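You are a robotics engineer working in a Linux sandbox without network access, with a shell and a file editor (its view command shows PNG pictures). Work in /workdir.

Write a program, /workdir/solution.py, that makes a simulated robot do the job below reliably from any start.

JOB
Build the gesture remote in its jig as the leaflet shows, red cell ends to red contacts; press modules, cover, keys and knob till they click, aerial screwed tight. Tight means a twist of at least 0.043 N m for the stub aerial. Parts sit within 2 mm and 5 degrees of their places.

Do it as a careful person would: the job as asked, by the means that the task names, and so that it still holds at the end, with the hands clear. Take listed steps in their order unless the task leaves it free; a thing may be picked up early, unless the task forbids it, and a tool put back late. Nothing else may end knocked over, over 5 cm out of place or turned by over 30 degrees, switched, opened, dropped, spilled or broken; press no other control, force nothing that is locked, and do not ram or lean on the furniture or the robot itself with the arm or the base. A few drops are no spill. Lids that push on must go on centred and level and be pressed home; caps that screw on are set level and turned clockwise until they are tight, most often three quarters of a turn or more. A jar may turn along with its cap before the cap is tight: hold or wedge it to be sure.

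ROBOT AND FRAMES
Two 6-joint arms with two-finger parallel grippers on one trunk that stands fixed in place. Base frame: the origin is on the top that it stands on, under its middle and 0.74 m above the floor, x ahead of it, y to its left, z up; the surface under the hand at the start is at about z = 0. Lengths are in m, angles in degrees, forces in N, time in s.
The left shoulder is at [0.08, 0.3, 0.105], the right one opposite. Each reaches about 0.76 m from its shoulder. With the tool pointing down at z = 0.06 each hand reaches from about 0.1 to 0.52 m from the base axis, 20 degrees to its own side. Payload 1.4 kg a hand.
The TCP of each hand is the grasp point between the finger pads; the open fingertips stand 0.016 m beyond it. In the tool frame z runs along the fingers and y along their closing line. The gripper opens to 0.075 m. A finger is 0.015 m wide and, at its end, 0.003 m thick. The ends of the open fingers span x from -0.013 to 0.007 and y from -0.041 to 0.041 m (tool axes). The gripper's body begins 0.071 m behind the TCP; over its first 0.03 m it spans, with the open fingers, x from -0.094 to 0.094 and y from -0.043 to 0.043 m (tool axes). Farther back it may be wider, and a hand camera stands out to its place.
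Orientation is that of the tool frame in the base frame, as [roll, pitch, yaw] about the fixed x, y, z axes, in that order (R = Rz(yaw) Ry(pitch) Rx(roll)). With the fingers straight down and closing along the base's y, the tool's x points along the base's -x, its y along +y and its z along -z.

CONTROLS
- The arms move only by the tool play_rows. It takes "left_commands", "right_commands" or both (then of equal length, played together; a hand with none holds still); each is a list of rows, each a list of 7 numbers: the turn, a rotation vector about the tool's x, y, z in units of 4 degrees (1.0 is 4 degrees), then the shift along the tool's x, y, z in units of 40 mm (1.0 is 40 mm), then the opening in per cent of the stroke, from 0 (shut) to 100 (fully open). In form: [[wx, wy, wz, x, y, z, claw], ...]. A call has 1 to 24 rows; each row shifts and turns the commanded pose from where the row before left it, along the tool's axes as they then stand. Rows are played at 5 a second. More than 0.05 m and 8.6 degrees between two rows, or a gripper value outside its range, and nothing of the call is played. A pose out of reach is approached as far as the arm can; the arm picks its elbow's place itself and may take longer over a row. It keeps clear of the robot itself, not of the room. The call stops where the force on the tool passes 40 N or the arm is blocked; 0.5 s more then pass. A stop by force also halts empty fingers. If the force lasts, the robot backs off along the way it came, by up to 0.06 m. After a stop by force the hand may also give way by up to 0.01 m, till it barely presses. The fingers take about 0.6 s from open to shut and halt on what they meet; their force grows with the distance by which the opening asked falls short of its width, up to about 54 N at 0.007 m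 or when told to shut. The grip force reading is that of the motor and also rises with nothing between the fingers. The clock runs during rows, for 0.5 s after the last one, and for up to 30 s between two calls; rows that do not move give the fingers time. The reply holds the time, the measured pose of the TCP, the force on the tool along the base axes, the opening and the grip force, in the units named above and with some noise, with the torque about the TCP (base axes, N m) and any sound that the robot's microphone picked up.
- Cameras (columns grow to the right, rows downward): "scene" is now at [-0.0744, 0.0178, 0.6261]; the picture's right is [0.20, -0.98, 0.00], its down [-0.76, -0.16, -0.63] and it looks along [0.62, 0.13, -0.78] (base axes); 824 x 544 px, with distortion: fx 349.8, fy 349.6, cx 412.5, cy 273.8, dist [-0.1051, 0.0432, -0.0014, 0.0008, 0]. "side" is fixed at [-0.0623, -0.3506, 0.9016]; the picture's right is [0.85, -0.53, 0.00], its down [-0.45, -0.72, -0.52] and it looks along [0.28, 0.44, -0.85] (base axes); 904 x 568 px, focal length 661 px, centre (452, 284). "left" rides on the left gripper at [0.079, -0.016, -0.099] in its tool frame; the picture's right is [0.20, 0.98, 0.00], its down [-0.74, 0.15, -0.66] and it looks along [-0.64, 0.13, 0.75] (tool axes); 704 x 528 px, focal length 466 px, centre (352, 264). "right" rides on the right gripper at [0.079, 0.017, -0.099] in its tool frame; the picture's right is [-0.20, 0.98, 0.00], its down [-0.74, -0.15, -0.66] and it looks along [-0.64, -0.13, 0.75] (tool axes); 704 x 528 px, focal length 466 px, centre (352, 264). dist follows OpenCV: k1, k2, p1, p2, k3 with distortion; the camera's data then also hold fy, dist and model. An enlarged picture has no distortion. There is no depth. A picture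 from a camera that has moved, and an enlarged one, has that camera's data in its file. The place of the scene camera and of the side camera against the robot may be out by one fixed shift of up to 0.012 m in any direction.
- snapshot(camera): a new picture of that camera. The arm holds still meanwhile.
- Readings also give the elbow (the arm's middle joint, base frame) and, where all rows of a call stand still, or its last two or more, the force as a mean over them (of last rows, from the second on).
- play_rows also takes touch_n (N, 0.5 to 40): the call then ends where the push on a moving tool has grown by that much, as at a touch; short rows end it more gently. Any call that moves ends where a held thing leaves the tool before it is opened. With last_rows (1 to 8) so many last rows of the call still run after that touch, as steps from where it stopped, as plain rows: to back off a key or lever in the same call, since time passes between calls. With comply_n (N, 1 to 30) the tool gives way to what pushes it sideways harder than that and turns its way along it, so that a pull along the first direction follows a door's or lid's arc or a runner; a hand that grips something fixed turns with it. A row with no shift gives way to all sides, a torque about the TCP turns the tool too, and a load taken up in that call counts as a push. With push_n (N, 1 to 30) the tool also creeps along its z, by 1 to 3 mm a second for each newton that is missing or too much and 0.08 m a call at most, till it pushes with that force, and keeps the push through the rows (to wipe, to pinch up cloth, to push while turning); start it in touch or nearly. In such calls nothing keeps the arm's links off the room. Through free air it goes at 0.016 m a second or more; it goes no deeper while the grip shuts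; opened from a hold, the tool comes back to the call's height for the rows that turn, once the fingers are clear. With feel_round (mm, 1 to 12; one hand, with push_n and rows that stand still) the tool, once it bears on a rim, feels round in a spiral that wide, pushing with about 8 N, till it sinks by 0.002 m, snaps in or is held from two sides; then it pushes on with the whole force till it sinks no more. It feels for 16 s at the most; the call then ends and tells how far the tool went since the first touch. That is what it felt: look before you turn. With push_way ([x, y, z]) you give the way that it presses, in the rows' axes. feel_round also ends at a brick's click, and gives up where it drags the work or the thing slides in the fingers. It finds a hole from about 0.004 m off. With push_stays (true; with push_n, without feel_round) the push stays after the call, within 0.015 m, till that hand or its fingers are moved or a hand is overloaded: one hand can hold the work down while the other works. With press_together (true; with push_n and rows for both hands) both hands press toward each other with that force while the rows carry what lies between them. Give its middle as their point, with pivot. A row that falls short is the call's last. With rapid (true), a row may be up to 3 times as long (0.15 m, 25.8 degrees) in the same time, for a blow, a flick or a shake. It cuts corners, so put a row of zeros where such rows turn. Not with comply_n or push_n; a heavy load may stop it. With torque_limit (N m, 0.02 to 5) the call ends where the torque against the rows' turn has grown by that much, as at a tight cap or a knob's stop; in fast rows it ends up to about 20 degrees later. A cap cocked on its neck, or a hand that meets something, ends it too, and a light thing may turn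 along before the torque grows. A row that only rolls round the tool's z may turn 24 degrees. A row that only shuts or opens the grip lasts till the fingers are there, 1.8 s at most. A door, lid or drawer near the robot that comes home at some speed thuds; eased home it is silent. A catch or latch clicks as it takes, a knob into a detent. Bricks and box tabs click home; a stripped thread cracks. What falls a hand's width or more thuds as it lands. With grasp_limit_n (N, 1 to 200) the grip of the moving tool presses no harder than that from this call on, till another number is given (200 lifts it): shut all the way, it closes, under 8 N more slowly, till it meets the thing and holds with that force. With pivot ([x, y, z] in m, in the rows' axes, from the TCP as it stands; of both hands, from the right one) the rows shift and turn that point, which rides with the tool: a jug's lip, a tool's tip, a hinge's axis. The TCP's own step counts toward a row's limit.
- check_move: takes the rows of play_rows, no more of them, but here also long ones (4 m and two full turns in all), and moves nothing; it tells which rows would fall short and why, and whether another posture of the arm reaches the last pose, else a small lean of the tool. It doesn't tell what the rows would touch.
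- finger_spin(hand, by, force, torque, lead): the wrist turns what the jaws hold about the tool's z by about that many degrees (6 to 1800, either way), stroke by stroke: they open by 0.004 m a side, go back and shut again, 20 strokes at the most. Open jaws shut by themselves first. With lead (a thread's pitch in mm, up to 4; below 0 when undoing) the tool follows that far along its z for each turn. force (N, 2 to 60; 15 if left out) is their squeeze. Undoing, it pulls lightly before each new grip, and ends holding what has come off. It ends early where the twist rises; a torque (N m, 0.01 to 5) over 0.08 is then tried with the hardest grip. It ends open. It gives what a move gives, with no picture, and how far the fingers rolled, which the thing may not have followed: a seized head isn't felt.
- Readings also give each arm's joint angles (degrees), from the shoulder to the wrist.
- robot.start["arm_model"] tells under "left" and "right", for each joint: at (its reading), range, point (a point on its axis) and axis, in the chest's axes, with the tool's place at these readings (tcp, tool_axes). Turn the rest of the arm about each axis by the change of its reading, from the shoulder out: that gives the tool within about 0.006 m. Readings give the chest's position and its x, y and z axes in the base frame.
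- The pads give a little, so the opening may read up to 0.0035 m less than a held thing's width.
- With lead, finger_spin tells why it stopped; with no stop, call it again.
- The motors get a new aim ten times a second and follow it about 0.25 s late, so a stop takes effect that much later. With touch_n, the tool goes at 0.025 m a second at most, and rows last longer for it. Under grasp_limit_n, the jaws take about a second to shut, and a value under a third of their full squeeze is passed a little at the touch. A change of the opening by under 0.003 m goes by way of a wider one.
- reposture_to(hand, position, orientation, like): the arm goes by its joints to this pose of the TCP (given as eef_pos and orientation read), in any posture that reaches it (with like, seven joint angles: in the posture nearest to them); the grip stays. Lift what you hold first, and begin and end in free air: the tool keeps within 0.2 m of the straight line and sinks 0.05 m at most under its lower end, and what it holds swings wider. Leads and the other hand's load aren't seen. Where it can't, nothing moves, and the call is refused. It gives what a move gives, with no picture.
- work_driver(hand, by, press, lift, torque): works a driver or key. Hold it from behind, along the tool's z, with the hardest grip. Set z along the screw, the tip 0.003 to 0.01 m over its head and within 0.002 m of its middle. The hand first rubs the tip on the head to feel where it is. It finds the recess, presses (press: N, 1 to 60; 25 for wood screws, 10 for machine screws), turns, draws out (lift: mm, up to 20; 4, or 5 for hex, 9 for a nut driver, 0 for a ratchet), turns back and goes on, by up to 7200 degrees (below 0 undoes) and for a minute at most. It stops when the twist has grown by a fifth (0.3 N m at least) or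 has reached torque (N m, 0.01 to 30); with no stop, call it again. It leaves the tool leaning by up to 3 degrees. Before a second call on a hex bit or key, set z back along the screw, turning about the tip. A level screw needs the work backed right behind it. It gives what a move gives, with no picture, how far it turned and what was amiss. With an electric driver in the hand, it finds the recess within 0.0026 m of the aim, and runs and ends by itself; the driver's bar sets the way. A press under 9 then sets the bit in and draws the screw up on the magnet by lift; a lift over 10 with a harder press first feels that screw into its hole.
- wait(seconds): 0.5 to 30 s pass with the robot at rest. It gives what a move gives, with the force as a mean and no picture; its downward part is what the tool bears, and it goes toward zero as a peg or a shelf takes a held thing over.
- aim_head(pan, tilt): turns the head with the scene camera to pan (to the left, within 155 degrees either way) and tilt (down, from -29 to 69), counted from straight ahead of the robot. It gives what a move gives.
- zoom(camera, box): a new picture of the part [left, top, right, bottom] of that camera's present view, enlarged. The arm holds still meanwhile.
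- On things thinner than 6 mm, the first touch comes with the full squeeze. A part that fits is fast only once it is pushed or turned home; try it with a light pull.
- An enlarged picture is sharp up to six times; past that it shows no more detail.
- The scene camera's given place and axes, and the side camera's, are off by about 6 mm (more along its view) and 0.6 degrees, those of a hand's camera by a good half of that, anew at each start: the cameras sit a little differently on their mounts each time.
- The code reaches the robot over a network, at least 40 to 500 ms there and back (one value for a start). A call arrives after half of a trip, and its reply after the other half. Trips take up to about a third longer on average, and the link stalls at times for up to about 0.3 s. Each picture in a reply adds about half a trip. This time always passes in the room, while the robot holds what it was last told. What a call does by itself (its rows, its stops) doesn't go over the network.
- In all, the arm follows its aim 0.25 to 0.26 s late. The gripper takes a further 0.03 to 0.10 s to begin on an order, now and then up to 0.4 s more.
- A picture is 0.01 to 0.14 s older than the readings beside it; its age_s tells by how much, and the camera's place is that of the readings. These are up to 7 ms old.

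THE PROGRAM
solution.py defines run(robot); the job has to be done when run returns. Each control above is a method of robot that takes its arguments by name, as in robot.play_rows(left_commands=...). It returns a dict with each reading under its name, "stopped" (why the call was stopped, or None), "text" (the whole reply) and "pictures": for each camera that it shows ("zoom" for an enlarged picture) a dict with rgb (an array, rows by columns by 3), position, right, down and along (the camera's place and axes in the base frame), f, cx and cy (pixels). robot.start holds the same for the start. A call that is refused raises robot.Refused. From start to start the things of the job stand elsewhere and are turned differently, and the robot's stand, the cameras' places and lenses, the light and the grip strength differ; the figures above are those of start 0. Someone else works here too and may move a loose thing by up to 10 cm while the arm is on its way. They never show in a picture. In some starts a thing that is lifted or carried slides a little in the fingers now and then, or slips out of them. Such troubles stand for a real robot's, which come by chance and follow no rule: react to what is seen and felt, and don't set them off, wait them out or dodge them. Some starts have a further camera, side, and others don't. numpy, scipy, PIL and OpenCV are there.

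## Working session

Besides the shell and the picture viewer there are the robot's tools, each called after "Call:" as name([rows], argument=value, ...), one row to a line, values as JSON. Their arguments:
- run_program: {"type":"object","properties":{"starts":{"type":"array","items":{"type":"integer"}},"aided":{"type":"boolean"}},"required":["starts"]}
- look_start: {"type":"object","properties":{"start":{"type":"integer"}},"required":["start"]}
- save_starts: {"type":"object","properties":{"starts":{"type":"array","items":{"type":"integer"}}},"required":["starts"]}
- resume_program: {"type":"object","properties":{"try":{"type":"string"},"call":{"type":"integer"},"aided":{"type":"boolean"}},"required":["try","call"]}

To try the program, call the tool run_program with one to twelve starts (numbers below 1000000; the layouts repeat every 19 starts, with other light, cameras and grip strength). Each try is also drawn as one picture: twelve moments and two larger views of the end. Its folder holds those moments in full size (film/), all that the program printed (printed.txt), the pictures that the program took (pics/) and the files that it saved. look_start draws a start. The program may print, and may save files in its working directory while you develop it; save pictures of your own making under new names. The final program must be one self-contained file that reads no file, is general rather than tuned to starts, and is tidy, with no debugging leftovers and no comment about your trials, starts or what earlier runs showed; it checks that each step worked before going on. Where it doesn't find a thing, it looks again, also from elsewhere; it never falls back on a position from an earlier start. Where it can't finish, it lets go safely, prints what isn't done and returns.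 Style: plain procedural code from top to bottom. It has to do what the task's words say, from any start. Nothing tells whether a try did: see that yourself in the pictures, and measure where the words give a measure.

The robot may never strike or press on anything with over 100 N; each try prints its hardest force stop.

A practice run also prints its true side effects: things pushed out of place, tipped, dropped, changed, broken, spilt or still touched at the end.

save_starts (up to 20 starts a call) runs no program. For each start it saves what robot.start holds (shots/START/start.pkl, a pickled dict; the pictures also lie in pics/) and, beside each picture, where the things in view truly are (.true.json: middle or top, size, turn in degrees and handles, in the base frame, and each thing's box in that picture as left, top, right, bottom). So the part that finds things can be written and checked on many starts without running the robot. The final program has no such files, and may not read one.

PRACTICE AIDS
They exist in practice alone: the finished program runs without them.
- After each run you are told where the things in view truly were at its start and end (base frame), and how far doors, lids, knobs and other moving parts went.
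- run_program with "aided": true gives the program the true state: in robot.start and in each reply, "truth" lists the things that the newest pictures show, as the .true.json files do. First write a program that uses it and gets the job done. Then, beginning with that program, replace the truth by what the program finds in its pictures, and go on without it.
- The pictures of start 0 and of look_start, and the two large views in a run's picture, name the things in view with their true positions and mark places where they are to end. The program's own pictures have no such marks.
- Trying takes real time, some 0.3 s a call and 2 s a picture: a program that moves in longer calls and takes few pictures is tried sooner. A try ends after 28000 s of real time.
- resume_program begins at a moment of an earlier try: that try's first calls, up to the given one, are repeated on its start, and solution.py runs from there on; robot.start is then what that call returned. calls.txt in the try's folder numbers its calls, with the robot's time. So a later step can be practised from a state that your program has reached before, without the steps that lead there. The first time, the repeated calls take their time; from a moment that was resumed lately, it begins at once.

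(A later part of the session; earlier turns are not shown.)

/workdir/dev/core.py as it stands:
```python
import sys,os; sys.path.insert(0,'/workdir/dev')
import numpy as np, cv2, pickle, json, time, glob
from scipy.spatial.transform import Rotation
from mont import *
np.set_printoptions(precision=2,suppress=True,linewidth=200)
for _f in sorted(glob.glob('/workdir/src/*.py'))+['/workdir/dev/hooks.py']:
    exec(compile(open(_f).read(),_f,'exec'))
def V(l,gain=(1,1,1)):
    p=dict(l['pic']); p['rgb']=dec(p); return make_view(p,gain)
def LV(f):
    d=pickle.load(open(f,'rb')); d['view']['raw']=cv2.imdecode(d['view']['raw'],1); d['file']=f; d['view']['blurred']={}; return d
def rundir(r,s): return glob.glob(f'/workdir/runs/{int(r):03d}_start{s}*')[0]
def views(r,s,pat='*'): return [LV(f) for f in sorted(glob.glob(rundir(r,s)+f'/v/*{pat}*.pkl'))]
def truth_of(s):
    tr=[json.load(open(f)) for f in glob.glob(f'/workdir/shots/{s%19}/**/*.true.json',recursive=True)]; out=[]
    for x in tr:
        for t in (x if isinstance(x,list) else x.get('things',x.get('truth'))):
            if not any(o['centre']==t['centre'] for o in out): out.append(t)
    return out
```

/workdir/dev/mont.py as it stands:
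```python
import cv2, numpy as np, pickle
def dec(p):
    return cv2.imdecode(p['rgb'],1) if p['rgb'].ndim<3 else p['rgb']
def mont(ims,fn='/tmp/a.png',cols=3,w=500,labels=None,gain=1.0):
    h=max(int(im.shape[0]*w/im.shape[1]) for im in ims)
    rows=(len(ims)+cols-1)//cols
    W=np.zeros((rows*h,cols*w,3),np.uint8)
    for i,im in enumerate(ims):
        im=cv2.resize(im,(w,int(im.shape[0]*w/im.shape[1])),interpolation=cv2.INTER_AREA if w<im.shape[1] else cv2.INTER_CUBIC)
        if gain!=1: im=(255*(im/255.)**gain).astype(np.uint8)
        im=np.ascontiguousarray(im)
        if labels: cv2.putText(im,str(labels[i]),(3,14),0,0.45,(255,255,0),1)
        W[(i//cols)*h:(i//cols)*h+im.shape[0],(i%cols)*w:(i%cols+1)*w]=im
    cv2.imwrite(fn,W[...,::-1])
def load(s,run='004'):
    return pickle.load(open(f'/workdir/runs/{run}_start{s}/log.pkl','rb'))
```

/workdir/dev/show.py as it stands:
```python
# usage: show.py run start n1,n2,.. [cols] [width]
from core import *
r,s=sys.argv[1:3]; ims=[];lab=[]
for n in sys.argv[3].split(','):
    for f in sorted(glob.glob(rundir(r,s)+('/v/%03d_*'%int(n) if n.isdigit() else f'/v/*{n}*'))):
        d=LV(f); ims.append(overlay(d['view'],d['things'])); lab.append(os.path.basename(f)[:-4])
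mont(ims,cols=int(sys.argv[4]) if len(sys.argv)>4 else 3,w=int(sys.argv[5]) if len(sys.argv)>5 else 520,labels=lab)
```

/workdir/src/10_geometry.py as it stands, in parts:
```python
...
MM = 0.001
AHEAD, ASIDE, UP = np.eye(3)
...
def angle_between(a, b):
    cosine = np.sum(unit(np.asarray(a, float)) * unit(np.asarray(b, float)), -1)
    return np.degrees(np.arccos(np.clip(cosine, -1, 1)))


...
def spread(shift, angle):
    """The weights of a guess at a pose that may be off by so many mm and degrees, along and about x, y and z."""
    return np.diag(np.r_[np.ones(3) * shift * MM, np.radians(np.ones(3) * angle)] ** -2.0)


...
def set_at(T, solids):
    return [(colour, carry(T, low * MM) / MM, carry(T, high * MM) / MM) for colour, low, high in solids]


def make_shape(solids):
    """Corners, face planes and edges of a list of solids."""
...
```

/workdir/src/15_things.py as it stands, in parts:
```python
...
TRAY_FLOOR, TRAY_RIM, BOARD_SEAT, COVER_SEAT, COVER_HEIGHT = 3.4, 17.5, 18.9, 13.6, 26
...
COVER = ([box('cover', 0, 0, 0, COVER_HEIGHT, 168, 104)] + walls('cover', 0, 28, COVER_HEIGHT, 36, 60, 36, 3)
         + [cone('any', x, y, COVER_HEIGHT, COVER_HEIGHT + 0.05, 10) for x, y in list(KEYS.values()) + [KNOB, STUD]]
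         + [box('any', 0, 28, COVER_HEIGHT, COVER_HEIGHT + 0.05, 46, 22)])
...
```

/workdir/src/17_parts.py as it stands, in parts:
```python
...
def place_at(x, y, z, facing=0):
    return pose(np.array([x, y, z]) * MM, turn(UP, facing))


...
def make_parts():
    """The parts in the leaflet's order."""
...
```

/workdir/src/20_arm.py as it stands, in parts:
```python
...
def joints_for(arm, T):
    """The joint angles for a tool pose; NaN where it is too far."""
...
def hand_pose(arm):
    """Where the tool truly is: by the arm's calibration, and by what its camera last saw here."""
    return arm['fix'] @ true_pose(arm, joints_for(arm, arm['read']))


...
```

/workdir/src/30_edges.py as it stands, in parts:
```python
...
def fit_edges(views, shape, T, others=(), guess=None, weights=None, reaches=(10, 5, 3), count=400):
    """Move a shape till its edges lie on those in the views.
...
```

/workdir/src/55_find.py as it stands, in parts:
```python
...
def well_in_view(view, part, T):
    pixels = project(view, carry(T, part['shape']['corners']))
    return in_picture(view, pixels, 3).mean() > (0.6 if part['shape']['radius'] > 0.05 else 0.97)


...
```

```bash
cd /workdir; cat > /tmp/t.py <<'EOF'
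import sys; sys.path.insert(0,'/workdir/dev')
from core import *
for s in (27,37):
  for f in sorted(glob.glob(f'runs/016_start{s}/cp/*set_aerial*')):
    job,_,n=pickle.load(open(f,'rb'))
    for arm in job['arms']:
        if arm['held'] is not None:
            q=joints_for(arm,arm['read']); print(s,n,arm['side'],np.degrees(q), 'tilt read',angle_between(arm['read'][:3,2],-UP),'true',angle_between(hand_pose(arm)[:3,2],-UP), arm['read'][:3,3], np.degrees(arm['errors'][:6]))
EOF
python /tmp/t.py; ls runs | tr '\n' ' '; grep -h -i -B2 -A6 'spin' runs/011_start0/log.txt | cut -c1-400 | head -40; grep -n -B12 -A8 finger_spin old/src_011/*.py dev/*.py | grep -v '^--' | cut -c1-200 | head -60
```

```text
27 684 right [ 29.2   28.18  77.42  76.47  -1.46 106.75] tilt read 2.5297481397527153 true 0.2785796460370766 [ 0.39 -0.06  0.09] [ 0.28 -0.14  0.24 -2.25  0.29 -1.64]
27 717 right [ 29.42  28.42  77.37  76.44  -1.29 106.69] tilt read 2.570947591723085 true 0.0995962610817785 [ 0.39 -0.06  0.09] [ 0.28 -0.14  0.24 -2.25  0.29 -1.64]
27 751 right [ 29.48  28.26  77.57  76.17  -1.33 106.75] tilt read 2.4041083134131913 true 0.09196702932986477 [ 0.39 -0.06  0.09] [ 0.28 -0.14  0.24 -2.25  0.29 -1.64]
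27 786 right [ 29.88  27.78  77.97  75.91  -0.72 107.07] tilt read 1.8110733979547982 true 0.14967340388032568 [ 0.39 -0.06  0.09] [ 0.28 -0.14  0.24 -2.25  0.29 -1.64]
27 822 right [ 29.29  28.46  77.16  76.44  -1.85 106.23] tilt read 2.7729201247305557 true 0.5685718858860193 [ 0.39 -0.06  0.09] [ 0.28 -0.14  0.24 -2.25  0.29 -1.64]
27 856 right [ 29.43  28.31  77.62  76.2   -1.26 106.59] tilt read 2.4738208171555374 true 0.11917357222920799 [ 0.39 -0.06  0.09] [ 0.28 -0.14  0.24 -2.25  0.29 -1.64]
27 887 right [ 29.47  28.28  77.86  75.77  -1.31 106.84] tilt read 2.3086271194873578 true 0.2553615025689601 [ 0.39 -0.06  0.09] [ 0.28 -0.14  0.24 -2.25  0.29 -1.64]
27 921 right [ 29.4   28.27  77.37  76.34  -1.42 106.56] tilt read 2.4350885406507143 true 0.1287261891885867 [ 0.39 -0.06  0.09] [ 0.28 -0.14  0.24 -2.25  0.29 -1.64]
37 1002 right [ 36.69  32.56  70.02  76.22   0.21 109.19] tilt read 1.2165501075991318 true 0.18741919711320704 [ 0.38 -0.01  0.09] [-0.05  0.34  0.26  0.2  -0.46  1.57]
37 1037 right [ 35.21  30.93  74.28  72.27  -3.29 107.83] tilt read 4.143304467823425 true 3.2911618510511267 [ 0.38 -0.01  0.09] [-0.05  0.34  0.26  0.2  -0.46  1.57]
37 1069 right [ 35.4   34.63  65.03  81.39  -0.98 108.18] tilt read 1.4317605365929793 true 1.9366172683630094 [ 0.39 -0.01  0.1 ] [-0.05  0.34  0.26  0.2  -0.46  1.57]
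37 1123 right [ 37.23  32.68  68.5   77.5    0.78 109.51] tilt read 1.529699137240938 true 0.2571719171435644 [ 0.38 -0.01  0.1 ] [-0.05  0.34  0.26  0.2  -0.46  1.57]
37 1178 right [ 36.95  32.93  68.4   77.78  -0.1  109.85] tilt read 0.8944213857872726 true 0.6540821053125246 [ 0.38 -0.01  0.1 ] [-0.05  0.34  0.26  0.2  -0.46  1.57]
002_start8 003_start1 003_start5 003_start8 004_start2 004_start3 004_start7 004_start8 005_start0 005_start7 006_start0 006_start8 007_start0 007_start8 008_start0 009_start0 010_start0 011_start0 011_start18 011_start8 012_start8 014_start27 014_start37 015_start20 015_start27 015_start37 016_start20 016_start27 016_start37 old/src_011/70_skills.py-156-    settle(job, arm, above(arm, target, (clear + 3) * MM), 1.5, 2)
old/src_011/70_skills.py-157-    sink(job, arm, target, (clear, clear - 3, 24, 17, entry + 6), square)
old/src_011/70_skills.py-158-    target = aim_part(job, arm, goal, like, 0.8)
old/src_011/70_skills.py-159-    sink(job, arm, target, entry + np.array([4, 2.5, 1]), square)
old/src_011/70_skills.py-160-    log(job, 'over', part['name'], part_error(arm, goal))  #DEV
old/src_011/70_skills.py-161-    glide(job, arm, shifted(hand_pose(arm), -(entry + 1.5) * MM * UP), 3, 0.003)
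old/src_011/70_skills.py-162-    log(job, 'lowered', part_error(arm, goal))  #DEV
old/src_011/70_skills.py-163-    peek(job, arm, 'lowered')  #DEV
old/src_011/70_skills.py-164-    if part['kind'] == 'aerial':
old/src_011/70_skills.py-165-        push(job, arm, 4, 8)
old/src_011/70_skills.py-166-        peek(job, arm, 'pushed')  #DEV
old/src_011/70_skills.py-167-        checkpoint(job, 'set ' + part['name'], plan)  #DEV
old/src_011/70_skills.py:168:        reply = note_readings(job, job['robot'].finger_spin(hand=arm['side'], by=1080, force=15, torque=0.06, lead=0.8))
old/src_011/70_skills.py-169-        log(job, reply['text'][:600])  #DEV
old/src_011/70_skills.py-170-    else:
old/src_011/70_skills.py-171-        for force in (4, 7) if part['kind'] in ('cell', 'board') else (5, 8, 11, 15, 20):
old/src_011/70_skills.py-172-            reply = push(job, arm, force, 8)
old/src_011/70_skills.py-173-            log(job, 'pushed', force, part_error(arm, goal), reply.get('heard'))  #DEV
old/src_011/70_skills.py-174-            if reply.get('heard'):
old/src_011/70_skills.py-175-                break
old/src_011/70_skills.py-176-    peek(job, arm, 'pushed')  #DEV
```

```bash
cd /workdir; cat > /tmp/t.py <<'EOF'
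import sys; sys.path.insert(0,'/workdir/dev')
from core import *
for f in sorted(glob.glob(f'runs/011_start0/cp/*set_aerial*')):
    job,_,n=pickle.load(open(f,'rb'))
    for arm in job['arms']:
        if arm['held'] is not None:
            q=joints_for(arm,arm['read']); print(n,arm['side'],np.degrees(q), arm['read'][:3,3])
s=pickle.load(open('shots/0/start.pkl','rb')); print(s['arm_model']['right']['range'], s['arm_model']['right']['at'], s['arm_model']['right']['axis'][-1])
EOF
python /tmp/t.py; grep -A30 'set aerial' runs/011_start0/log.txt | cut -c1-300 | head -30; grep -n -A3 'finger_spin' runs/011_start0/calls.txt
```

```text
[[-148.0, 173.0], [-88.0, 118.0], [0.0, 0.0], [2.0, 175.0], [-88.0, 88.0], [2.0, 178.0], [-118.0, 118.0]] [0.24, 24.84, 0.0, 72.84, 82.01, 89.65, 0.64] [0.0053, 0.0061, -1.0]
 1104   69 checkpoint 757 set aerial
 1104   69 time: 1160.7
left_eef_pos: [0.3838, 0.0869, 0.0925]
left_orientation: [175.7, 0.9, 27.8]
left_wrist_force: [0.5, -0.9, -1.5]
left_torque: [0.02, -0.01, 0.07]
left_grip_width: 0.0125
left_gripper_force: 10.7
left_joint angles: [38.2, 18.1, 0.0, 90.9, 67.4, 87.4, -113.9]
left_elbow: [0.1399, 0.237, 0.3559]
right_eef_pos: [0.0085, -0.6388, 0.2041]
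right_orientation: [178.5, 17.1, 80.9]
right_wrist_force: [-0.4, 0.0, -0.5]
right_torque: [-0.01, 0.0, 0.01]
right_grip_width: 0.0483
right_gripper_force: 0.1
right_joint angles: [-99.4, 12.2, 0.0, 72.2, 78.5, 88.4, -0.3]
right_elbow: [0.048, -0.375, 0.
 1104   69   view 175 pushed aerial
 1165   69   view 176 released aerial
 1165   69 checkpoint 763 done aerial
758:758 1160.7 s finger_spin
759-759 1160.9 s zoom
760-760 1162.8 s play_rows
761-761 1163.8 s play_rows
```

```bash
cd /workdir; W=170 ./lg 16 37 3000 | awk '$1>=163 && $1<=241' | grep -v 'checkpoint' | head -80; ls runs/016_start37/v | grep -n 'lowered_cell\|placed_cell' | tr '\n' ' '
```

```text
  164   36 locate left 0.78 [0.0 -1.6 0.0 -0.1 0.0 0.2]
  164   37 look cell (0.60 0.58) [-1.6 0.5 2.9] 1.21 20.70
  164   37 plan cell left 1.92 True tilt 15.15 4.66 1.94
  168   37    sink 22.00 [-2.3 -0.2 22.4] [-0.1 1.0 -0.3]
  169   37    sink 14 [-0.0 -0.6 13.2] [-0.1 -0.0 -0.4]
  170   37    sink 9 [-0.6 0.1 9.3] [-0.1 -0.2 -0.2]
  171   37    sink 4 [0.6 0.3 3.7] [-0.1 -0.2 -0.1]
  172   37    sink 0 [0.6 -0.2 -0.2] [-0.1 -0.2 -0.3]
  174   37 grip 14.00 12.90 [0.8 -0.2 -0.3] gap 5.00
  181   37 locate left 0.73 [0.5 -0.1 0.3 0.0 0.1 -0.0]
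  181   37 remote 0.62 [-0.0 -0.0 0.0 -0.0 0.0 0.0]
  181   37 in hand cell 0.54 [0.4 0.0 -0.8 1.0 -0.9 0.3] w 13.00
  181   37 aimed 1.34 0.97
  185   37    sink 19.00 [-1.2 0.3 19.3] [0.1 0.4 0.4]
  186   37    sink 16.00 [-1.2 1.4 14.5] [0.3 0.3 0.4]
  187   37    sink 13.00 [-0.3 0.4 12.3] [0.1 -0.0 -0.1]
  187   37 locate left 0.71 [0.4 0.7 -0.8 -0.0 0.2 0.2]
  187   38 remote 0.59 [-0.0 -0.0 -0.0 -0.0 0.0 -0.0]
  187   38 in hand cell 0.51 [-0.1 -0.0 -0.0 1.8 -0.6 0.0] w 12.90
  187   38 aimed 1.53 1.54
  189   38    sink 4.50 [1.0 1.7 5.9] [0.7 -0.2 -0.0]
  190   38    sink 2 [1.1 -0.2 2.6] [0.0 -0.1 -0.2]
  191   38 drawn 0 [0.4 1.3 0.3]
  193   38    sink 0 [2.7 -4.0 3.9] [-2.9 -2.3 -0.6]
  193   38 lowered cell [2.7 -1.8 3.9]
  193   38    truth cell [-3.8 0.0 11.6] yaw -91.00 tilt 12 z [13.0 30.0]
  193   38 release gap 5.00
  196   38 locate left 0.69 [-1.0 -2.0 -0.1 -0.1 0.1 -0.4]
  196   38 remote 0.59 [-0.0 0.0 -0.0 -0.0 0.0 0.0]
  196   38 placed cell [48.5 51.1 47.7] [0.4 -0.1 -0.2 -7.7 0.1 2.2] off 2.51
  196   38    truth cell [-5.8 2.0 5.6] yaw -89.00 tilt 21 z [1.0 31.0]
  196   38 DONE cell fast False off 2.51
  196   38 plan cell left 0.80 True tilt 0.07 208.74 104.18
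  205   38 locate left 0.69 [3.0 0.0 0.1 0.1 0.0 -0.1]
  205   39 look cell (0.62 0.74) [1.0 -1.0 -1.1] 0.23 -1.09
  205   39 plan cell left 0.01 True tilt 0.23 3.15 0.50
  208   39    sink 22.00 [-0.2 -0.5 23.9] [0.2 0.1 0.1]
  209   39    sink 14 [-0.1 -0.8 14.0] [0.2 0.1 0.1]
  210   39    sink 9 [0.2 -0.3 8.8] [0.2 0.1 0.2]
  211   39    sink 4 [0.1 0.0 3.0] [0.2 0.0 0.2]
  212   39    sink 0 [0.1 0.2 0.9] [0.2 0.0 0.3]
  214   39 grip 14.00 13.00 [0.1 0.5 0.4] gap 5.00
  224   39 locate left 0.70 [0.5 -1.2 0.4 -0.1 0.3 -0.0]
  224   39 remote 0.58 [-0.0 -0.0 -0.0 0.0 0.0 0.0]
  224   40 in hand cell 0.48 [-1.0 -0.0 -0.3 0.4 0.1 0.2] w 13.00
  224   40 aimed 0.66 0.24
  228   40    sink 19.00 [0.6 -0.2 19.7] [-0.2 -0.2 -0.3]
  229   40    sink 16.00 [-0.1 0.4 15.8] [-0.1 -0.1 -0.3]
  230   40    sink 13.00 [-0.3 -0.4 13.9] [-0.2 -0.2 -0.3]
  230   40 locate left 0.68 [0.2 0.9 -0.4 0.0 0.2 0.0]
  230   40 remote 0.57 [-0.0 0.0 0.0 0.0 0.0 0.0]
  230   40 in hand cell 0.47 [0.0 -0.0 -0.0 0.5 0.1 -0.1] w 13.00
  230   40 aimed 0.65 0.24
  232   40    sink 7.50 [3.1 -1.8 8.6] [-1.0 -0.6 0.2]
  233   40    sink 4.50 [0.1 1.1 4.2] [-0.0 0.2 0.1]
  234   40    sink 2 [-0.5 0.3 3.1] [0.2 0.3 0.0]
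  235   40 drawn 0 [-0.3 -1.4 1.2]
  237   40    sink 0 [-3.7 4.3 2.2] [3.2 0.4 0.3]
  237   40 lowered cell [-3.7 2.1 2.2]
  237   40    truth cell [-8.8 9.0 9.6] yaw 91.00 tilt 6 z [10.0 29.0]
  237   40 release gap 5.00
  240   40 locate left 0.68 [-0.1 -0.1 -0.6 0.1 -0.1 -0.0]
  240   40 remote 0.56 [-0.0 -0.0 -0.0 -0.0 0.0 0.0]
  240   40 placed cell [11.0 44.7 47.1] [1.1 2.7 9.9 8.1 0.4 -2.5] off 5.44
  240   40    truth cell [-4.8 7.0 5.6] yaw 88.00 tilt 41 z [0.0 32.0]
  240   40 NOT YET cell fast False off 5.44
43:043_lowered_cell.pkl 45:045_placed_cell.pkl 51:051_lowered_cell.pkl 53:053_placed_cell.pkl 55:055_placed_cell.pkl 61:061_lowered_cell.pkl 63:063_placed_cell.pkl 65:065_placed_cell.pkl 71:071_lowered_cell.pkl 73:073_placed_cell.pkl 79:079_lowered_cell.pkl 81:081_placed_cell.pkl 83:083_placed_cell.pkl 89:089_lowered_cell.pkl 91:091_placed_cell.pkl 93:093_placed_cell.pkl 
```

```bash
cd /workdir; for s in 27 20 37; do W=170 ./lg 16 $s 3000 | grep -B1 -A3 'drawn' | grep -v '^--\|release\|lowered'; done | head -64; python dev/show.py 16 37 43,45,51,53,61,71 3 560
```

```text
  152   38    sink 2 [-0.4 -1.0 2.6] [-0.6 0.2 0.2]
  153   38 drawn 1 [1.1 2.0 1.8]
  154   38    truth cell [0.2 -11.8 4.6] yaw -91.00 tilt 2 z [7.0 23.0]
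  200   41    sink 2 [-0.5 1.5 2.0] [0.4 0.2 0.3]
  201   41 drawn 2 [0.2 -0.9 1.6]
  202   41    truth cell [0.2 -12.1 5.6] yaw 91.00 tilt 18 z [6.0 27.0]
  253   43    sink 2 [-0.7 -0.8 3.2] [-0.5 0.1 0.2]
  255   43 drawn 0 [-1.1 -0.1 -0.8]
  257   44    sink 0 [-1.2 0.4 -3.1] [0.0 0.3 -0.5]
  257   44    truth cell [3.2 -10.9 1.6] yaw -92.00 tilt 5 z [3.0 21.0]
  199   30    sink 2 [-0.4 -0.2 2.2] [-0.1 0.0 -0.0]
  200   30 drawn 0 [0.6 0.6 0.9]
  202   30    sink 0 [2.7 -3.4 4.1] [-2.6 -1.8 -1.0]
  202   30    truth cell [-4.3 -12.8 11.6] yaw -91.00 tilt 16 z [12.0 31.0]
  239   33    sink 2 [-0.6 0.4 2.1] [0.1 -0.0 -0.1]
  241   33 drawn 0 [0.1 0.5 -0.4]
  243   33    sink 0 [3.1 -2.9 4.2] [-2.7 -1.6 -1.0]
  243   33    truth cell [-4.3 -12.8 11.6] yaw -92.00 tilt 93 z [14.0 29.0]
  279   35    sink 2 [0.7 -0.9 3.5] [-0.6 -0.1 -0.3]
  281   35 drawn 0 [-0.3 1.9 0.4]
  283   35    sink 0 [3.7 -4.0 4.3] [-2.5 -2.3 -0.8]
  283   35    truth cell [-5.3 -14.8 11.6] yaw -91.00 tilt 134 z [11.0 32.0]
  323   37    sink 2 [-0.3 1.3 3.5] [0.3 0.2 0.2]
  324   37 drawn 0 [-1.6 -0.9 0.2]
  327   37    sink 0 [0.5 1.3 0.4] [0.8 -0.6 0.6]
  327   37    truth cell [-8.3 -11.2 5.6] yaw 91.00 tilt 37 z [6.0 26.0]
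  498   46    sink 2 [0.4 -0.9 2.1] [-0.2 -0.1 -0.2]
  500   46 drawn 0 [-0.4 1.9 0.8]
  502   46    sink 0 [3.3 -3.4 4.8] [-2.5 -2.2 -1.0]
  502   46    truth cell [-4.3 -14.8 9.6] yaw -91.00 tilt 139 z [9.0 32.0]
  537   49    sink 2 [-0.2 -1.0 0.3] [-0.3 0.2 -0.1]
  539   49 drawn 0 [0.1 -0.2 0.5]
  541   49    sink 0 [3.1 -2.1 4.4] [-2.3 -2.2 -1.1]
  541   49    truth cell [-4.3 -12.8 10.6] yaw -92.00 tilt 151 z [11.0 31.0]
  576   51    sink 2 [3.3 -5.7 3.1] [-1.4 -0.5 -0.1]
  577   51 drawn 0 [1.5 -1.6 1.1]
  580   51    sink 0 [2.4 -1.5 4.7] [-1.6 -1.5 -0.9]
  580   51    truth cell [-4.3 -11.8 9.6] yaw -91.00 tilt 163 z [10.0 31.0]
  614   54    sink 2 [-0.2 -0.3 1.4] [-0.2 0.1 0.1]
  615   54 drawn 0 [0.0 0.6 0.6]
  618   54    sink 0 [3.4 -3.1 4.0] [-2.4 -1.8 -1.2]
  618   54    truth cell [-4.3 -12.8 11.6] yaw -91.00 tilt 157 z [12.0 31.0]
  654   57    sink 2 [0.5 0.1 2.5] [0.0 0.0 0.1]
  656   57 drawn 0 [0.4 1.0 2.1]
  658   57    sink 0 [3.4 -3.4 4.4] [-2.8 -2.1 -1.3]
  658   57    truth cell [-4.3 -13.8 11.6] yaw -91.00 tilt 179 z [14.0 29.0]
  693   61    sink 2 [-0.0 -0.4 1.6] [-0.2 0.2 -0.4]
  694   61 drawn 0 [-0.4 1.2 1.4]
  696   61    sink 0 [-0.5 0.0 -0.9] [-1.7 -0.9 -0.8]
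  696   61    truth cell [-8.3 -9.8 2.6] yaw -91.00 tilt 132 z [0.0 25.0]
  190   38    sink 2 [1.1 -0.2 2.6] [0.0 -0.1 -0.2]
  191   38 drawn 0 [0.4 1.3 0.3]
  193   38    sink 0 [2.7 -4.0 3.9] [-2.9 -2.3 -0.6]
  193   38    truth cell [-3.8 0.0 11.6] yaw -91.00 tilt 12 z [13.0 30.0]
  234   40    sink 2 [-0.5 0.3 3.1] [0.2 0.3 0.0]
  235   40 drawn 0 [-0.3 -1.4 1.2]
  237   40    sink 0 [-3.7 4.3 2.2] [3.2 0.4 0.3]
  237   40    truth cell [-8.8 9.0 9.6] yaw 91.00 tilt 6 z [10.0 29.0]
  267   43    sink 2 [-1.3 1.3 2.7] [0.5 0.4 0.2]
  269   43 drawn 0 [-0.5 0.7 0.9]
  271   43    sink 0 [-2.6 3.3 2.3] [2.6 0.4 0.8]
  271   43    truth cell [-7.8 8.0 7.6] yaw 93.00 tilt 41 z [4.0 32.0]
  301   47    sink 2 [0.4 0.6 -1.0] [0.2 -0.2 0.2]
  303   47 drawn 0 [-2.9 1.5 -0.4]
```

View /tmp/a.png

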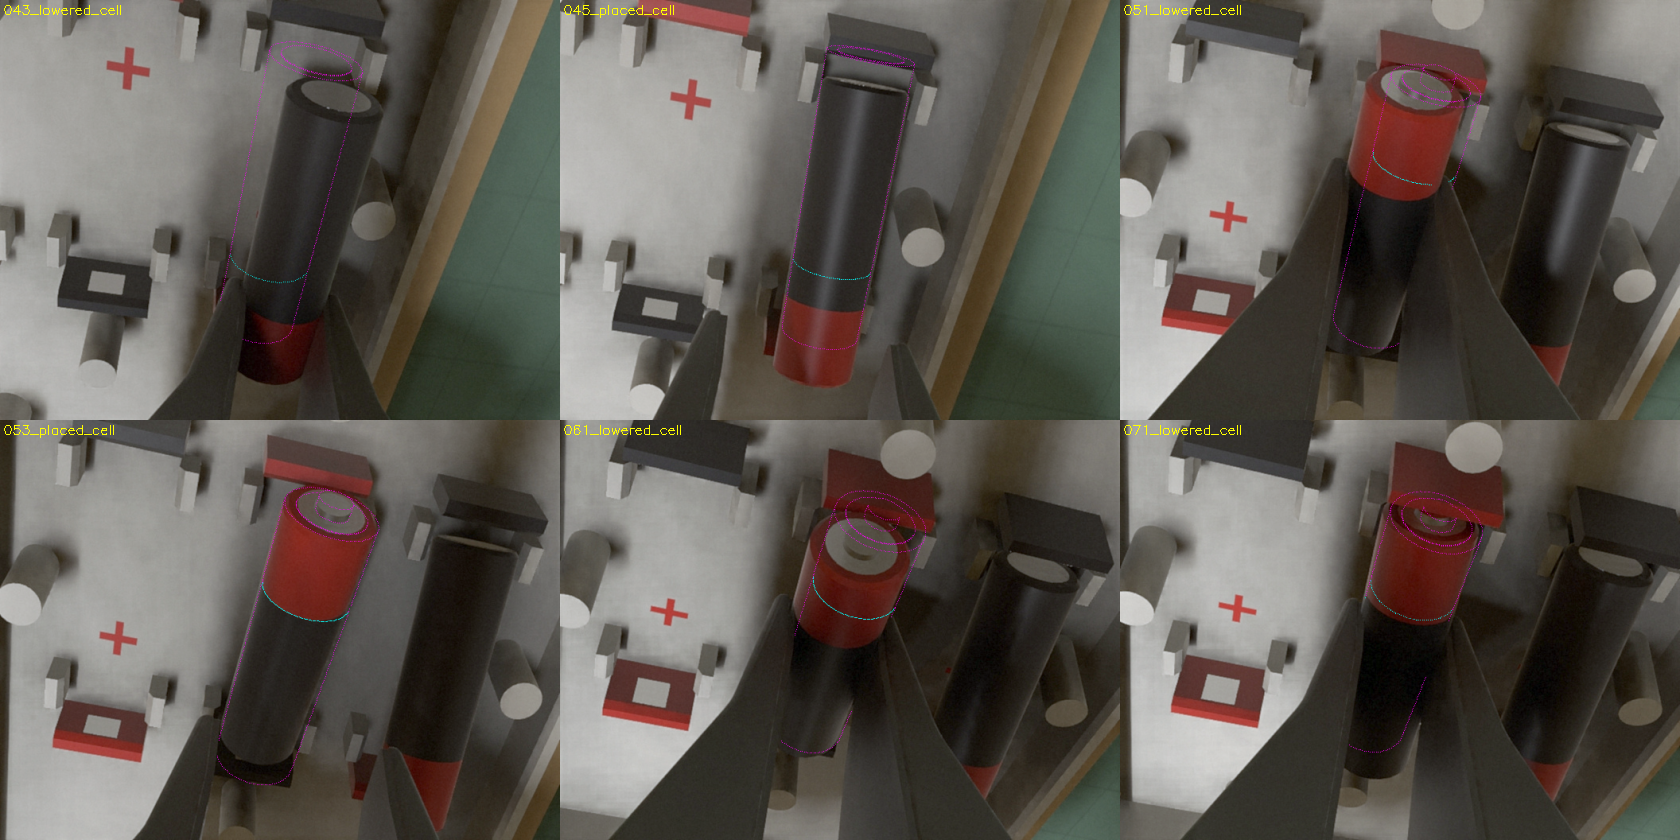

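```bash
cd /workdir; W=150 ./lg 16 37 3000 'truth|remote|grip |release|lowered|placed' | awk '$1>=240 && $1<=492' | head -75
```

```text
  240   40 remote 0.56 [-0.0 -0.0 -0.0 -0.0 0.0 0.0]
  240   40 placed cell [11.0 44.7 47.1] [1.1 2.7 9.9 8.1 0.4 -2.5] off 5.44
  240   40    truth cell [-4.8 7.0 5.6] yaw 88.00 tilt 41 z [0.0 32.0]
  242   40 remote 0.56 [-0.0 -0.0 -0.0 0.0 0.0 -0.0]
  242   41 placed cell [23.6 45.5 45.9] [1.1 2.5 9.2 8.1 -5.3 -2.8] off 5.44
  242   41    truth cell [-4.8 7.0 5.6] yaw 88.00 tilt 41 z [0.0 32.0]
  255   43 grip 14.00 12.90 [-0.7 -0.1 -1.1] gap 5.00
  259   43 remote 0.53 [-0.0 -0.0 0.0 -0.0 0.0 0.0]
  264   43 remote 0.50 [-0.0 0.0 0.0 0.0 0.0 0.0]
  271   43 lowered cell [-2.6 1.1 2.3]
  271   43    truth cell [-7.8 8.0 7.6] yaw 93.00 tilt 41 z [4.0 32.0]
  271   43 release gap 5.00
  274   43 remote 0.53 [-0.1 -0.0 0.0 0.0 0.0 -0.0]
  274   43 placed cell [7.9 32.5 27.6] [1.4 0.8 6.3 7.8 3.1 -2.5] off 6.61
  274   43    truth cell [-4.8 7.0 5.6] yaw 88.00 tilt 71 z [1.0 31.0]
  277   44 remote 0.55 [-0.1 0.0 -0.0 0.0 0.0 -0.0]
  277   44 placed cell [22.6 45.7 43.7] [1.4 0.8 6.4 7.0 -0.7 -2.6] off 5.41
  277   44    truth cell [-4.8 7.0 5.6] yaw 88.00 tilt 71 z [1.0 31.0]
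  289   46 grip 14.00 12.90 [0.2 -0.5 -1.5] gap 5.00
  293   46 remote 0.53 [0.1 -0.0 0.0 0.0 -0.0 0.0]
  298   46 remote 0.51 [0.1 0.0 0.0 0.0 -0.1 0.0]
  305   47 lowered cell [-0.7 0.6 0.9]
  305   47    truth cell [-5.8 6.0 5.6] yaw 92.00 tilt 76 z [4.0 28.0]
  305   47 release gap 5.00
  308   47 remote 0.53 [0.0 0.0 0.0 0.0 -0.0 0.0]
  308   47 placed cell [52.8 29.6 19.0] [0.5 -2.8 0.4 -6.6 0.0 2.5] off 4.97
  308   47    truth cell [-5.8 6.0 5.6] yaw 92.00 tilt 76 z [4.0 28.0]
  322   48 grip 14.00 12.90 [0.3 -0.3 0.4] gap 5.00
  327   48 remote 0.50 [0.1 -0.0 -0.0 -0.0 -0.0 -0.0]
  333   48 remote 0.49 [0.1 -0.0 -0.0 0.0 -0.0 0.0]
  341   48 lowered cell [2.2 0.7 3.2]
  341   48    truth cell [-3.8 3.4 7.6] yaw -91.00 tilt 18 z [6.0 30.0]
  341   48 release gap 5.00
  344   48 remote 0.45 [0.1 -0.0 -0.0 0.0 -0.0 0.0]
  344   49 placed cell [49.0 69.3 48.1] [-0.0 -2.1 4.8 -12.9 -13.1 1.9] off 7.09
  344   49    truth cell [-5.8 4.4 5.6] yaw -90.00 tilt 15 z [2.0 30.0]
  347   49 remote 0.45 [0.1 -0.0 -0.0 0.0 -0.0 0.0]
  347   49 placed cell [51.6 66.5 43.6] [-0.2 -0.9 6.9 -13.1 -3.4 0.9] off 6.44
  347   49    truth cell [-5.8 4.4 5.6] yaw -90.00 tilt 15 z [2.0 30.0]
  361   51 grip 14.00 12.70 [0.3 0.7 -1.0] gap 5.00
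  365   51 remote 0.45 [0.0 0.0 0.0 0.0 -0.0 0.0]
  371   51 remote 0.44 [0.1 0.0 0.0 -0.0 -0.0 0.0]
  377   52 lowered cell [0.5 2.5 -0.5]
  377   52    truth cell [-4.8 6.4 2.6] yaw -90.00 tilt 17 z [2.0 24.0]
  377   52 release gap 2.00
  380   52 remote 0.46 [0.0 0.0 0.0 0.0 -0.0 0.0]
  380   52 placed cell [67.7 44.7 36.9] [0.4 -0.7 -0.8 -0.6 10.9 -0.2] off 0.50
  380   52    truth cell [-5.8 5.4 -0.4] yaw -90.00 tilt 14 z [1.0 19.0]
  383   52 remote 0.57 [0.0 0.0 -0.0 0.0 -0.0 0.0]
  383   52 placed cell [66.5 42.0 48.0] [-0.3 0.1 0.0 0.5 -0.8 -0.1] off 0.38
  383   52    truth cell [-5.8 5.0 -0.4] yaw 90.00 tilt 77 z [2.0 19.0]
  397   53 grip 41.00 40.30 [-0.0 -0.3 -0.9] gap 5.00
  403   53 remote 0.50 [0.1 0.0 -0.0 -0.0 0.0 0.1]
  406   53 remote 0.46 [0.0 0.0 -0.1 -0.0 0.0 -0.0]
  414   54 lowered board [4.6 1.4 3.8]
  414   54    truth board [-1.8 6.1 8.6] yaw -90.00 tilt 3 z [23.0 60.0]
  416   54 release gap 5.00
  419   54 remote 0.22 [0.0 0.1 -0.0 0.0 -0.0 -0.0]
  419   54 placed board [9.8 48.4 50.0] [3.6 -0.4 5.4 -2.0 -5.9 0.1] off 8.34
  419   54    truth board [-3.8 7.1 7.6] yaw -90.00 tilt 6 z [19.0 63.0]
  421   54 remote 0.28 [0.0 0.1 -0.0 0.0 -0.0 0.0]
  421   54 placed board [12.6 51.8 51.3] [3.5 -0.8 5.1 -2.2 -6.0 -0.1] off 8.32
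  421   55    truth board [-3.8 7.1 7.6] yaw -90.00 tilt 6 z [19.0 63.0]
  432   55 grip 41.00 40.30 [0.5 -0.5 -1.0] gap 5.00
  436   55 remote 0.53 [0.0 0.0 -0.0 -0.0 0.0 0.0]
  443   56 remote 0.53 [0.0 0.0 -0.0 -0.0 0.0 0.0]
  450   56 lowered board [0.3 0.1 4.3]
  450   56    truth board [-3.8 7.1 7.6] yaw -90.00 tilt 0 z [26.0 56.0]
  453   56 release gap 5.00
  456   56 remote 0.26 [0.1 0.3 0.0 0.0 -0.0 -0.0]
  456   56 placed board [24.3 51.3 51.5] [1.9 -0.4 4.9 -2.2 -6.3 0.4] off 7.51
  456   56    truth board [-4.8 7.1 6.6] yaw -90.00 tilt 6 z [18.0 62.0]
  459   56 remote 0.36 [0.1 0.1 -0.0 0.0 -0.0 0.0]
  459   57 placed board [24.1 52.9 52.1] [1.8 -0.4 4.6 -2.4 -6.5 0.3] off 7.25
  459   57    truth board [-4.8 7.1 6.6] yaw -90.00 tilt 6 z [18.0 62.0]
```

```bash
cd /workdir; W=170 ./lg 16 37 3000 | awk '$1>=1013 && $1<=1210' | grep -v 'checkpoint\|locate\|remote\|sink' | head -75;  ls runs/016_start37/v | grep 'white' | tr '\n' ' '
```

```text
 1013   85 placed red key [66.8 66.7 43.1] [0.1 -0.0 0.2 -0.1 -0.4 0.2] off 0.22
 1013   86    truth red key [-5.0 6.4 -0.1] yaw 15.00 tilt 0 z [40.0 52.0]
 1013   86 DONE red key fast True off 0.22
 1013   86 plan white key right 0.56 True tilt 0.13 176.99 10.70
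 1018   86 look white key (0.71 0.72) [1.4 0.5 0.3] 0.08 0.25
 1018   87 plan white key right 0.09 True tilt 0.08 2.36 0.52
 1028   87 grip 16.00 14.70 [0.0 0.1 0.1] gap 5.00
 1033   87 in hand white key 0.23 [-1.2 0.4 -0.1 -1.0 1.7 0.3] w 14.70
 1033   88 in hand white key 0.35 [-6.0 -0.2 5.0 1.0 -42.3 0.4] w 14.70
 1033   88 aimed 11.28 42.27
 1042   88 in hand white key 0.34 [0.2 0.0 -0.7 0.7 0.1 0.7] w 14.70
 1042   88 aimed 10.94 42.20
 1047   88 over white key [-0.2 0.1 9.4] [0.0 0.0 0.0]
 1049   88 lowered white key [0.1 1.2 2.7]
 1049   88    truth white key [-7.2 9.4 4.9] yaw -132.00 tilt 43 z [40.0 62.0]
 1051   88 pushed 7 [0.5 0.5 -0.5] False
 1054   88 pushed 11 [0.5 -0.9 -2.8] False
 1056   88 pushed 16 [1.0 -1.6 -3.5] False
 1056   88 release gap 2.00
 1059   89 placed white key [6.3 9.3 9.5] [0.2 3.0 8.8 6.6 8.1 0.6] off 3.67
 1059   89    truth white key [-15.2 12.4 0.9] yaw -127.00 tilt 90 z [38.0 56.0]
 1059   89 NOT YET white key fast False off inf
 1085   90 placed white key [9.1 11.9 11.2] [-2.3 1.5 3.9 2.2 -3.0 0.2] off 4.46
 1085   90    truth white key [-15.2 12.4 0.9] yaw -127.00 tilt 90 z [38.0 56.0]
 1085   90 NOT YET white key fast False off inf
 1085   90 plan white key left 0.09 True tilt 3.74 6.58 3.97
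 1087   91 look white key (0.61 0.29) [-6.9 5.0 -2.4] 89.93 57.60
 1087   91 plan white key left 9.85 False tilt 29.93 18.18 131.65
 1095   92 look white key (0.70 0.13) [-0.1 -0.3 -0.4] 90.96 57.09
 1095   93 plan white key left 9.46 False tilt 30.96 2.53 1.54
 1105   93 grip 16.00 14.70 [0.1 0.3 -1.2] gap 2.50
 1114   94 in hand white key 0.82 [0.5 -0.0 0.4 -0.0 1.1 0.3] w 14.70
 1120   94 look white key (0.91 1.00) [0.5 -1.0 -3.3] 2.52 17.45
 1120   94 plan white key left 0.59 True tilt 2.52 7.52 139.15
 1127   95 look white key (0.80 0.67) [0.6 1.1 -0.8] 0.40 17.44
 1127   95 plan white key left 0.14 True tilt 0.40 2.05 3.32
 1137   95 grip 16.00 14.80 [-0.1 -0.6 -0.5] gap 5.00
 1146   96 in hand white key 0.38 [-0.3 -0.0 2.2 -0.5 11.2 0.2] w 14.80
 1146   96 aimed 2.91 11.17
 1152   96 in hand white key 0.33 [-0.5 0.0 0.6 0.6 -0.1 -0.2] w 14.80
 1152   96 aimed 3.20 11.07
 1157   96 over white key [-0.6 0.5 6.9] [0.0 0.0 0.0]
 1159   96 lowered white key [-1.0 -0.4 1.4]
 1159   96    truth white key [-4.2 6.4 1.9] yaw -43.00 tilt 12 z [40.0 56.0]
 1161   96 pushed 7 [-1.3 -0.8 -0.4] False
 1164   96 pushed 11 [-1.3 -0.9 -0.9] False
 1166   96 pushed 16 [-1.6 -0.8 -2.5] False
 1166   96 release gap 2.00
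 1169   97 placed white key [74.5 74.2 9.3] [0.4 -0.0 0.7 0.0 -0.2 0.9] off 0.28
 1169   97    truth white key [-5.2 5.4 -0.1] yaw -43.00 tilt 0 z [40.0 52.0]
 1180   97 pressed 10 [0.7 1.1 -0.0] False
 1182   97 pressed 18 [0.1 0.5 -1.5] False
 1184   97 pressed 26 [-0.8 1.8 -5.2] False
 1188   97 placed white key [71.3 71.1 71.2] [0.2 -0.1 0.8 -0.1 -0.1 0.0] off 0.40
 1188   97    truth white key [-5.2 4.4 -0.1] yaw -44.00 tilt 0 z [40.0 52.0]
 1201   97 pressed 10 [0.6 0.3 0.5] False
 1203   97 pressed 18 [0.9 0.8 -0.9] False
 1206   97 pressed 26 [-0.2 2.3 -4.6] False
 1209   98 placed white key [73.9 73.5 73.6] [0.2 -0.0 0.8 -0.1 -0.2 0.3] off 0.38
 1209   98    truth white key [-5.2 4.4 -0.1] yaw -46.00 tilt 0 z [40.0 52.0]
 1209   98 DONE white key fast False off 0.38
 1209   98 plan knob left 0.80 True tilt 0.08 365.47 149.40
213_look_white_key.pkl 215_hand_white_key.pkl 216_hand_white_key.pkl 218_hand_white_key.pkl 219_lowered_white_key.pkl 221_placed_white_key.pkl 223_placed_white_key.pkl 224_look_white_key.pkl 225_look_white_key.pkl 226_hand_white_key.pkl 227_look_white_key.pkl 228_look_white_key.pkl 230_hand_white_key.pkl 232_hand_white_key.pkl 233_lowered_white_key.pkl 235_placed_white_key.pkl 237_placed_white_key.pkl 239_placed_white_key.pkl 
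```

```bash
cd /workdir; python dev/show.py 16 37 213,215,216,219,230,232,233,239 4 430; python - <<'EOF'
import json
for t in json.load(open('/workdir/runs/016_start37/end_truth.json')): print(t['name'], t['centre'], t['tilt'], t.get('foot_top_z'))
EOF
```

```text
red-tipped cell [0.344, 0.042, 0.037] 70 [0.028, 0.046]
red-tipped cell [0.316, 0.042, 0.037] 8 [0.029, 0.045]
red-tipped cell [0.372, 0.042, 0.037] 14 [0.029, 0.046]
main board [0.344, 0.042, 0.061] 0 [0.046, 0.076]
tilt module [0.373, 0.087, 0.054] 0 [0.048, 0.06]
screen module [0.372, 0.042, 0.055] 0 [0.048, 0.062]
radio module [0.375, -0.001, 0.054] 1 [0.048, 0.061]
buzzer [0.323, 0.074, 0.055] 0 [0.048, 0.062]
remote cover [0.344, 0.042, 0.058] 0 [0.041, 0.076]
blue key cap [0.34, 0.05, 0.073] 0 [0.067, 0.079]
purple key cap [0.34, 0.02, 0.073] 0 [0.067, 0.079]
yellow key cap [0.341, -0.01, 0.073] 0 [0.067, 0.079]
green key cap [0.311, 0.049, 0.073] 0 [0.067, 0.079]
red key cap [0.311, 0.019, 0.073] 0 [0.067, 0.079]
white key cap [0.312, -0.011, 0.074] 0 [0.068, 0.081]
speed knob [0.323, 0.101, 0.075] 0 [0.067, 0.084]
```

View /tmp/a.png

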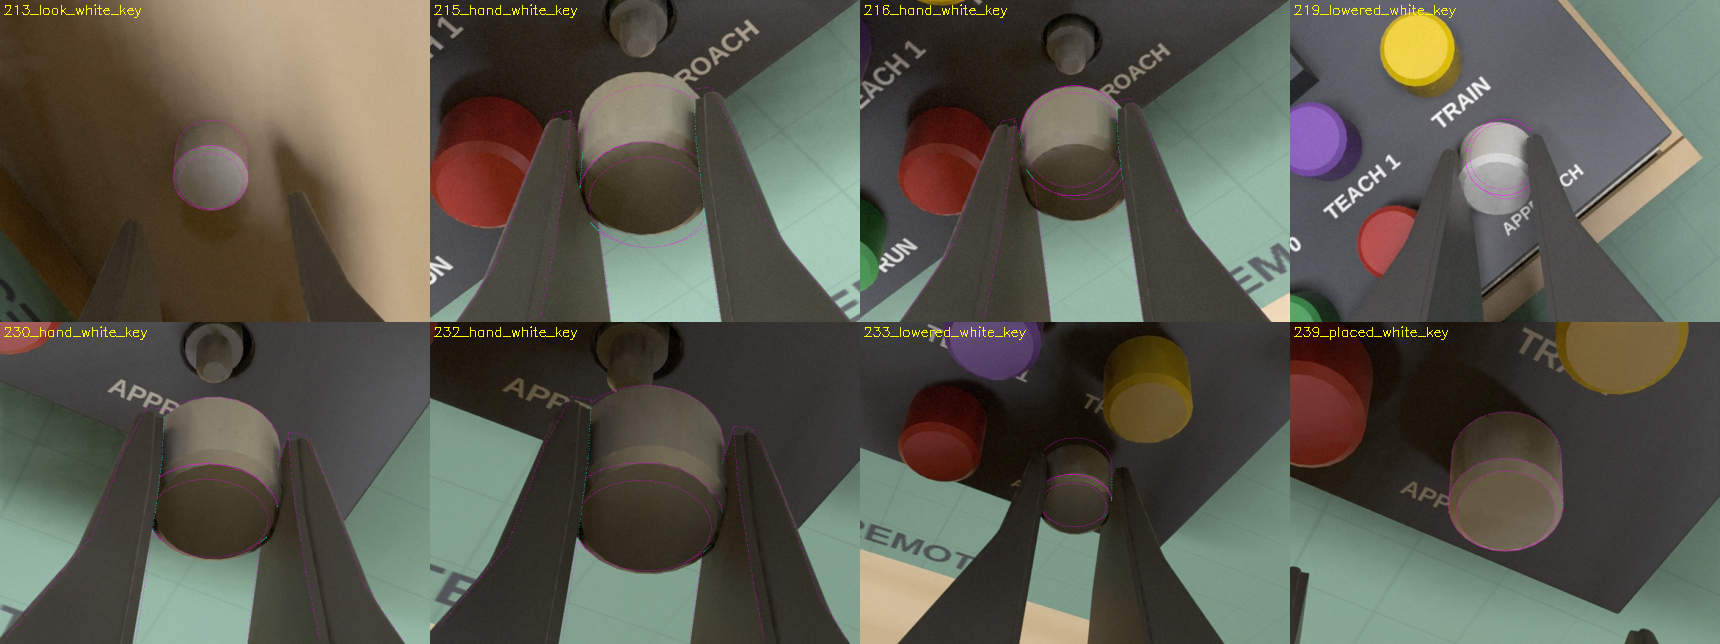

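View /workdir/runs/016_start37/end_zoom.jpg

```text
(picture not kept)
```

```bash
cd /workdir; cat > /tmp/t.py <<'EOF'
import sys; sys.path.insert(0,'/workdir/dev')
from core import *
parts=make_parts()
for f in sorted(glob.glob(rundir(16,37)+'/v/*aim*.pkl')):
    n=int(os.path.basename(f)[:3])
    if n<232: continue
    d=LV(f); v=d['view']; out=[]
    for p in parts:
        if p['name'] in ('white key','red key','yellow key'):
            G=d['bench']@p['place']
            if not well_in_view(v,p,G): out.append('-'); continue
            T,s,_=fit_edges([v],p['shape'],G,[(make_shape(set_at(place_at(0,0,COVER_SEAT),COVER)),d['bench'])],G,spread([0.2,0.2,3],0.3),(6,4,3,2))
            out.append('%s %.1f (%.2f)'%(p['name'][:3],(T[2,3]-G[2,3])/MM,s))
    print(n,out)
EOF
python /tmp/t.py; grep -c heard runs/016_start37/log.txt; grep heard runs/016_start37/log.txt | cut -c1-60
```

```text
234 ['yel 0.5 (0.59)', 'red 0.3 (0.63)', 'whi 0.5 (0.60)']
236 ['yel 0.5 (0.65)', 'red 0.5 (0.63)', 'whi 0.9 (0.65)']
238 ['yel 0.6 (0.63)', 'red 0.6 (0.62)', 'whi 1.0 (0.62)']
241 ['yel 0.4 (0.69)', 'red 0.1 (0.69)', 'whi 0.3 (0.64)']
243 ['yel 0.5 (0.69)', 'red 0.1 (0.67)', 'whi 0.4 (0.67)']
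246 ['yel 0.5 (0.67)', 'red 0.3 (0.66)', 'whi 0.5 (0.67)']
252 ['yel 0.6 (0.55)', '-', 'whi 1.0 (0.63)']
254 ['yel 0.7 (0.58)', '-', 'whi 1.0 (0.66)']
257 ['yel 1.1 (0.55)', 'red 0.1 (0.63)', 'whi 0.3 (0.57)']
260 ['yel 1.2 (0.58)', '-', 'whi 1.0 (0.64)']
262 ['yel 1.1 (0.58)', '-', 'whi 1.0 (0.62)']
265 ['yel 0.8 (0.50)', 'red 0.3 (0.64)', 'whi 0.5 (0.47)']
268 ['yel -0.7 (0.02)', '-', 'whi -0.2 (0.07)']
270 ['yel 2.9 (0.35)', '-', 'whi 4.1 (0.47)']
273 ['yel 0.1 (0.38)', '-', 'whi 2.0 (0.46)']
279 ['yel 1.0 (0.01)', '-', 'whi 1.4 (0.05)']
281 ['yel 0.4 (0.01)', '-', 'whi 2.4 (0.08)']
284 ['yel 0.2 (0.01)', '-', 'whi -3.0 (0.05)']
290 ['yel 0.1 (0.01)', '-', 'whi 1.8 (0.04)']
292 ['yel 1.1 (0.01)', '-', 'whi 0.8 (0.07)']
295 ['yel 0.1 (0.01)', 'red 0.4 (0.01)', 'whi 0.3 (0.07)']
11
  523   59   reply 427  {'heard': 'snap'} F [0.1 -0.6 7.3] [
  564   61   reply 461  {'heard': 'snap'} F [-3.8 1.2 8.2] [
  614   62   reply 496  {'heard': 'snap'} F [0.9 1.1 0.1] [1
  650   65   reply 527  {'heard': 'snap'} F [-0.8 0.5 0.3] [
  688   67   reply 558  {'heard': 'snap'} F [-1.2 -0.2 -0.5]
  745   69   reply 596  {'heard': 'snap'} F [3.5 -2.4 11.0] 
  793   71   reply 631  {'heard': 'snap'} F [-0.8 -0.6 0.2] 
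  833   74   reply 664  {'heard': 'snap'} F [0.0 0.3 -1.2] [
  954   83   reply 742  {'heard': 'snap'} F [1.1 -2.5 11.1] 
 1008   85   reply 776  {'heard': 'snap'} F [-0.2 -0.7 -0.5]
 1250  100   reply 945  {'heard': 'snap'} F [2.1 -2.0 8.3] [
```

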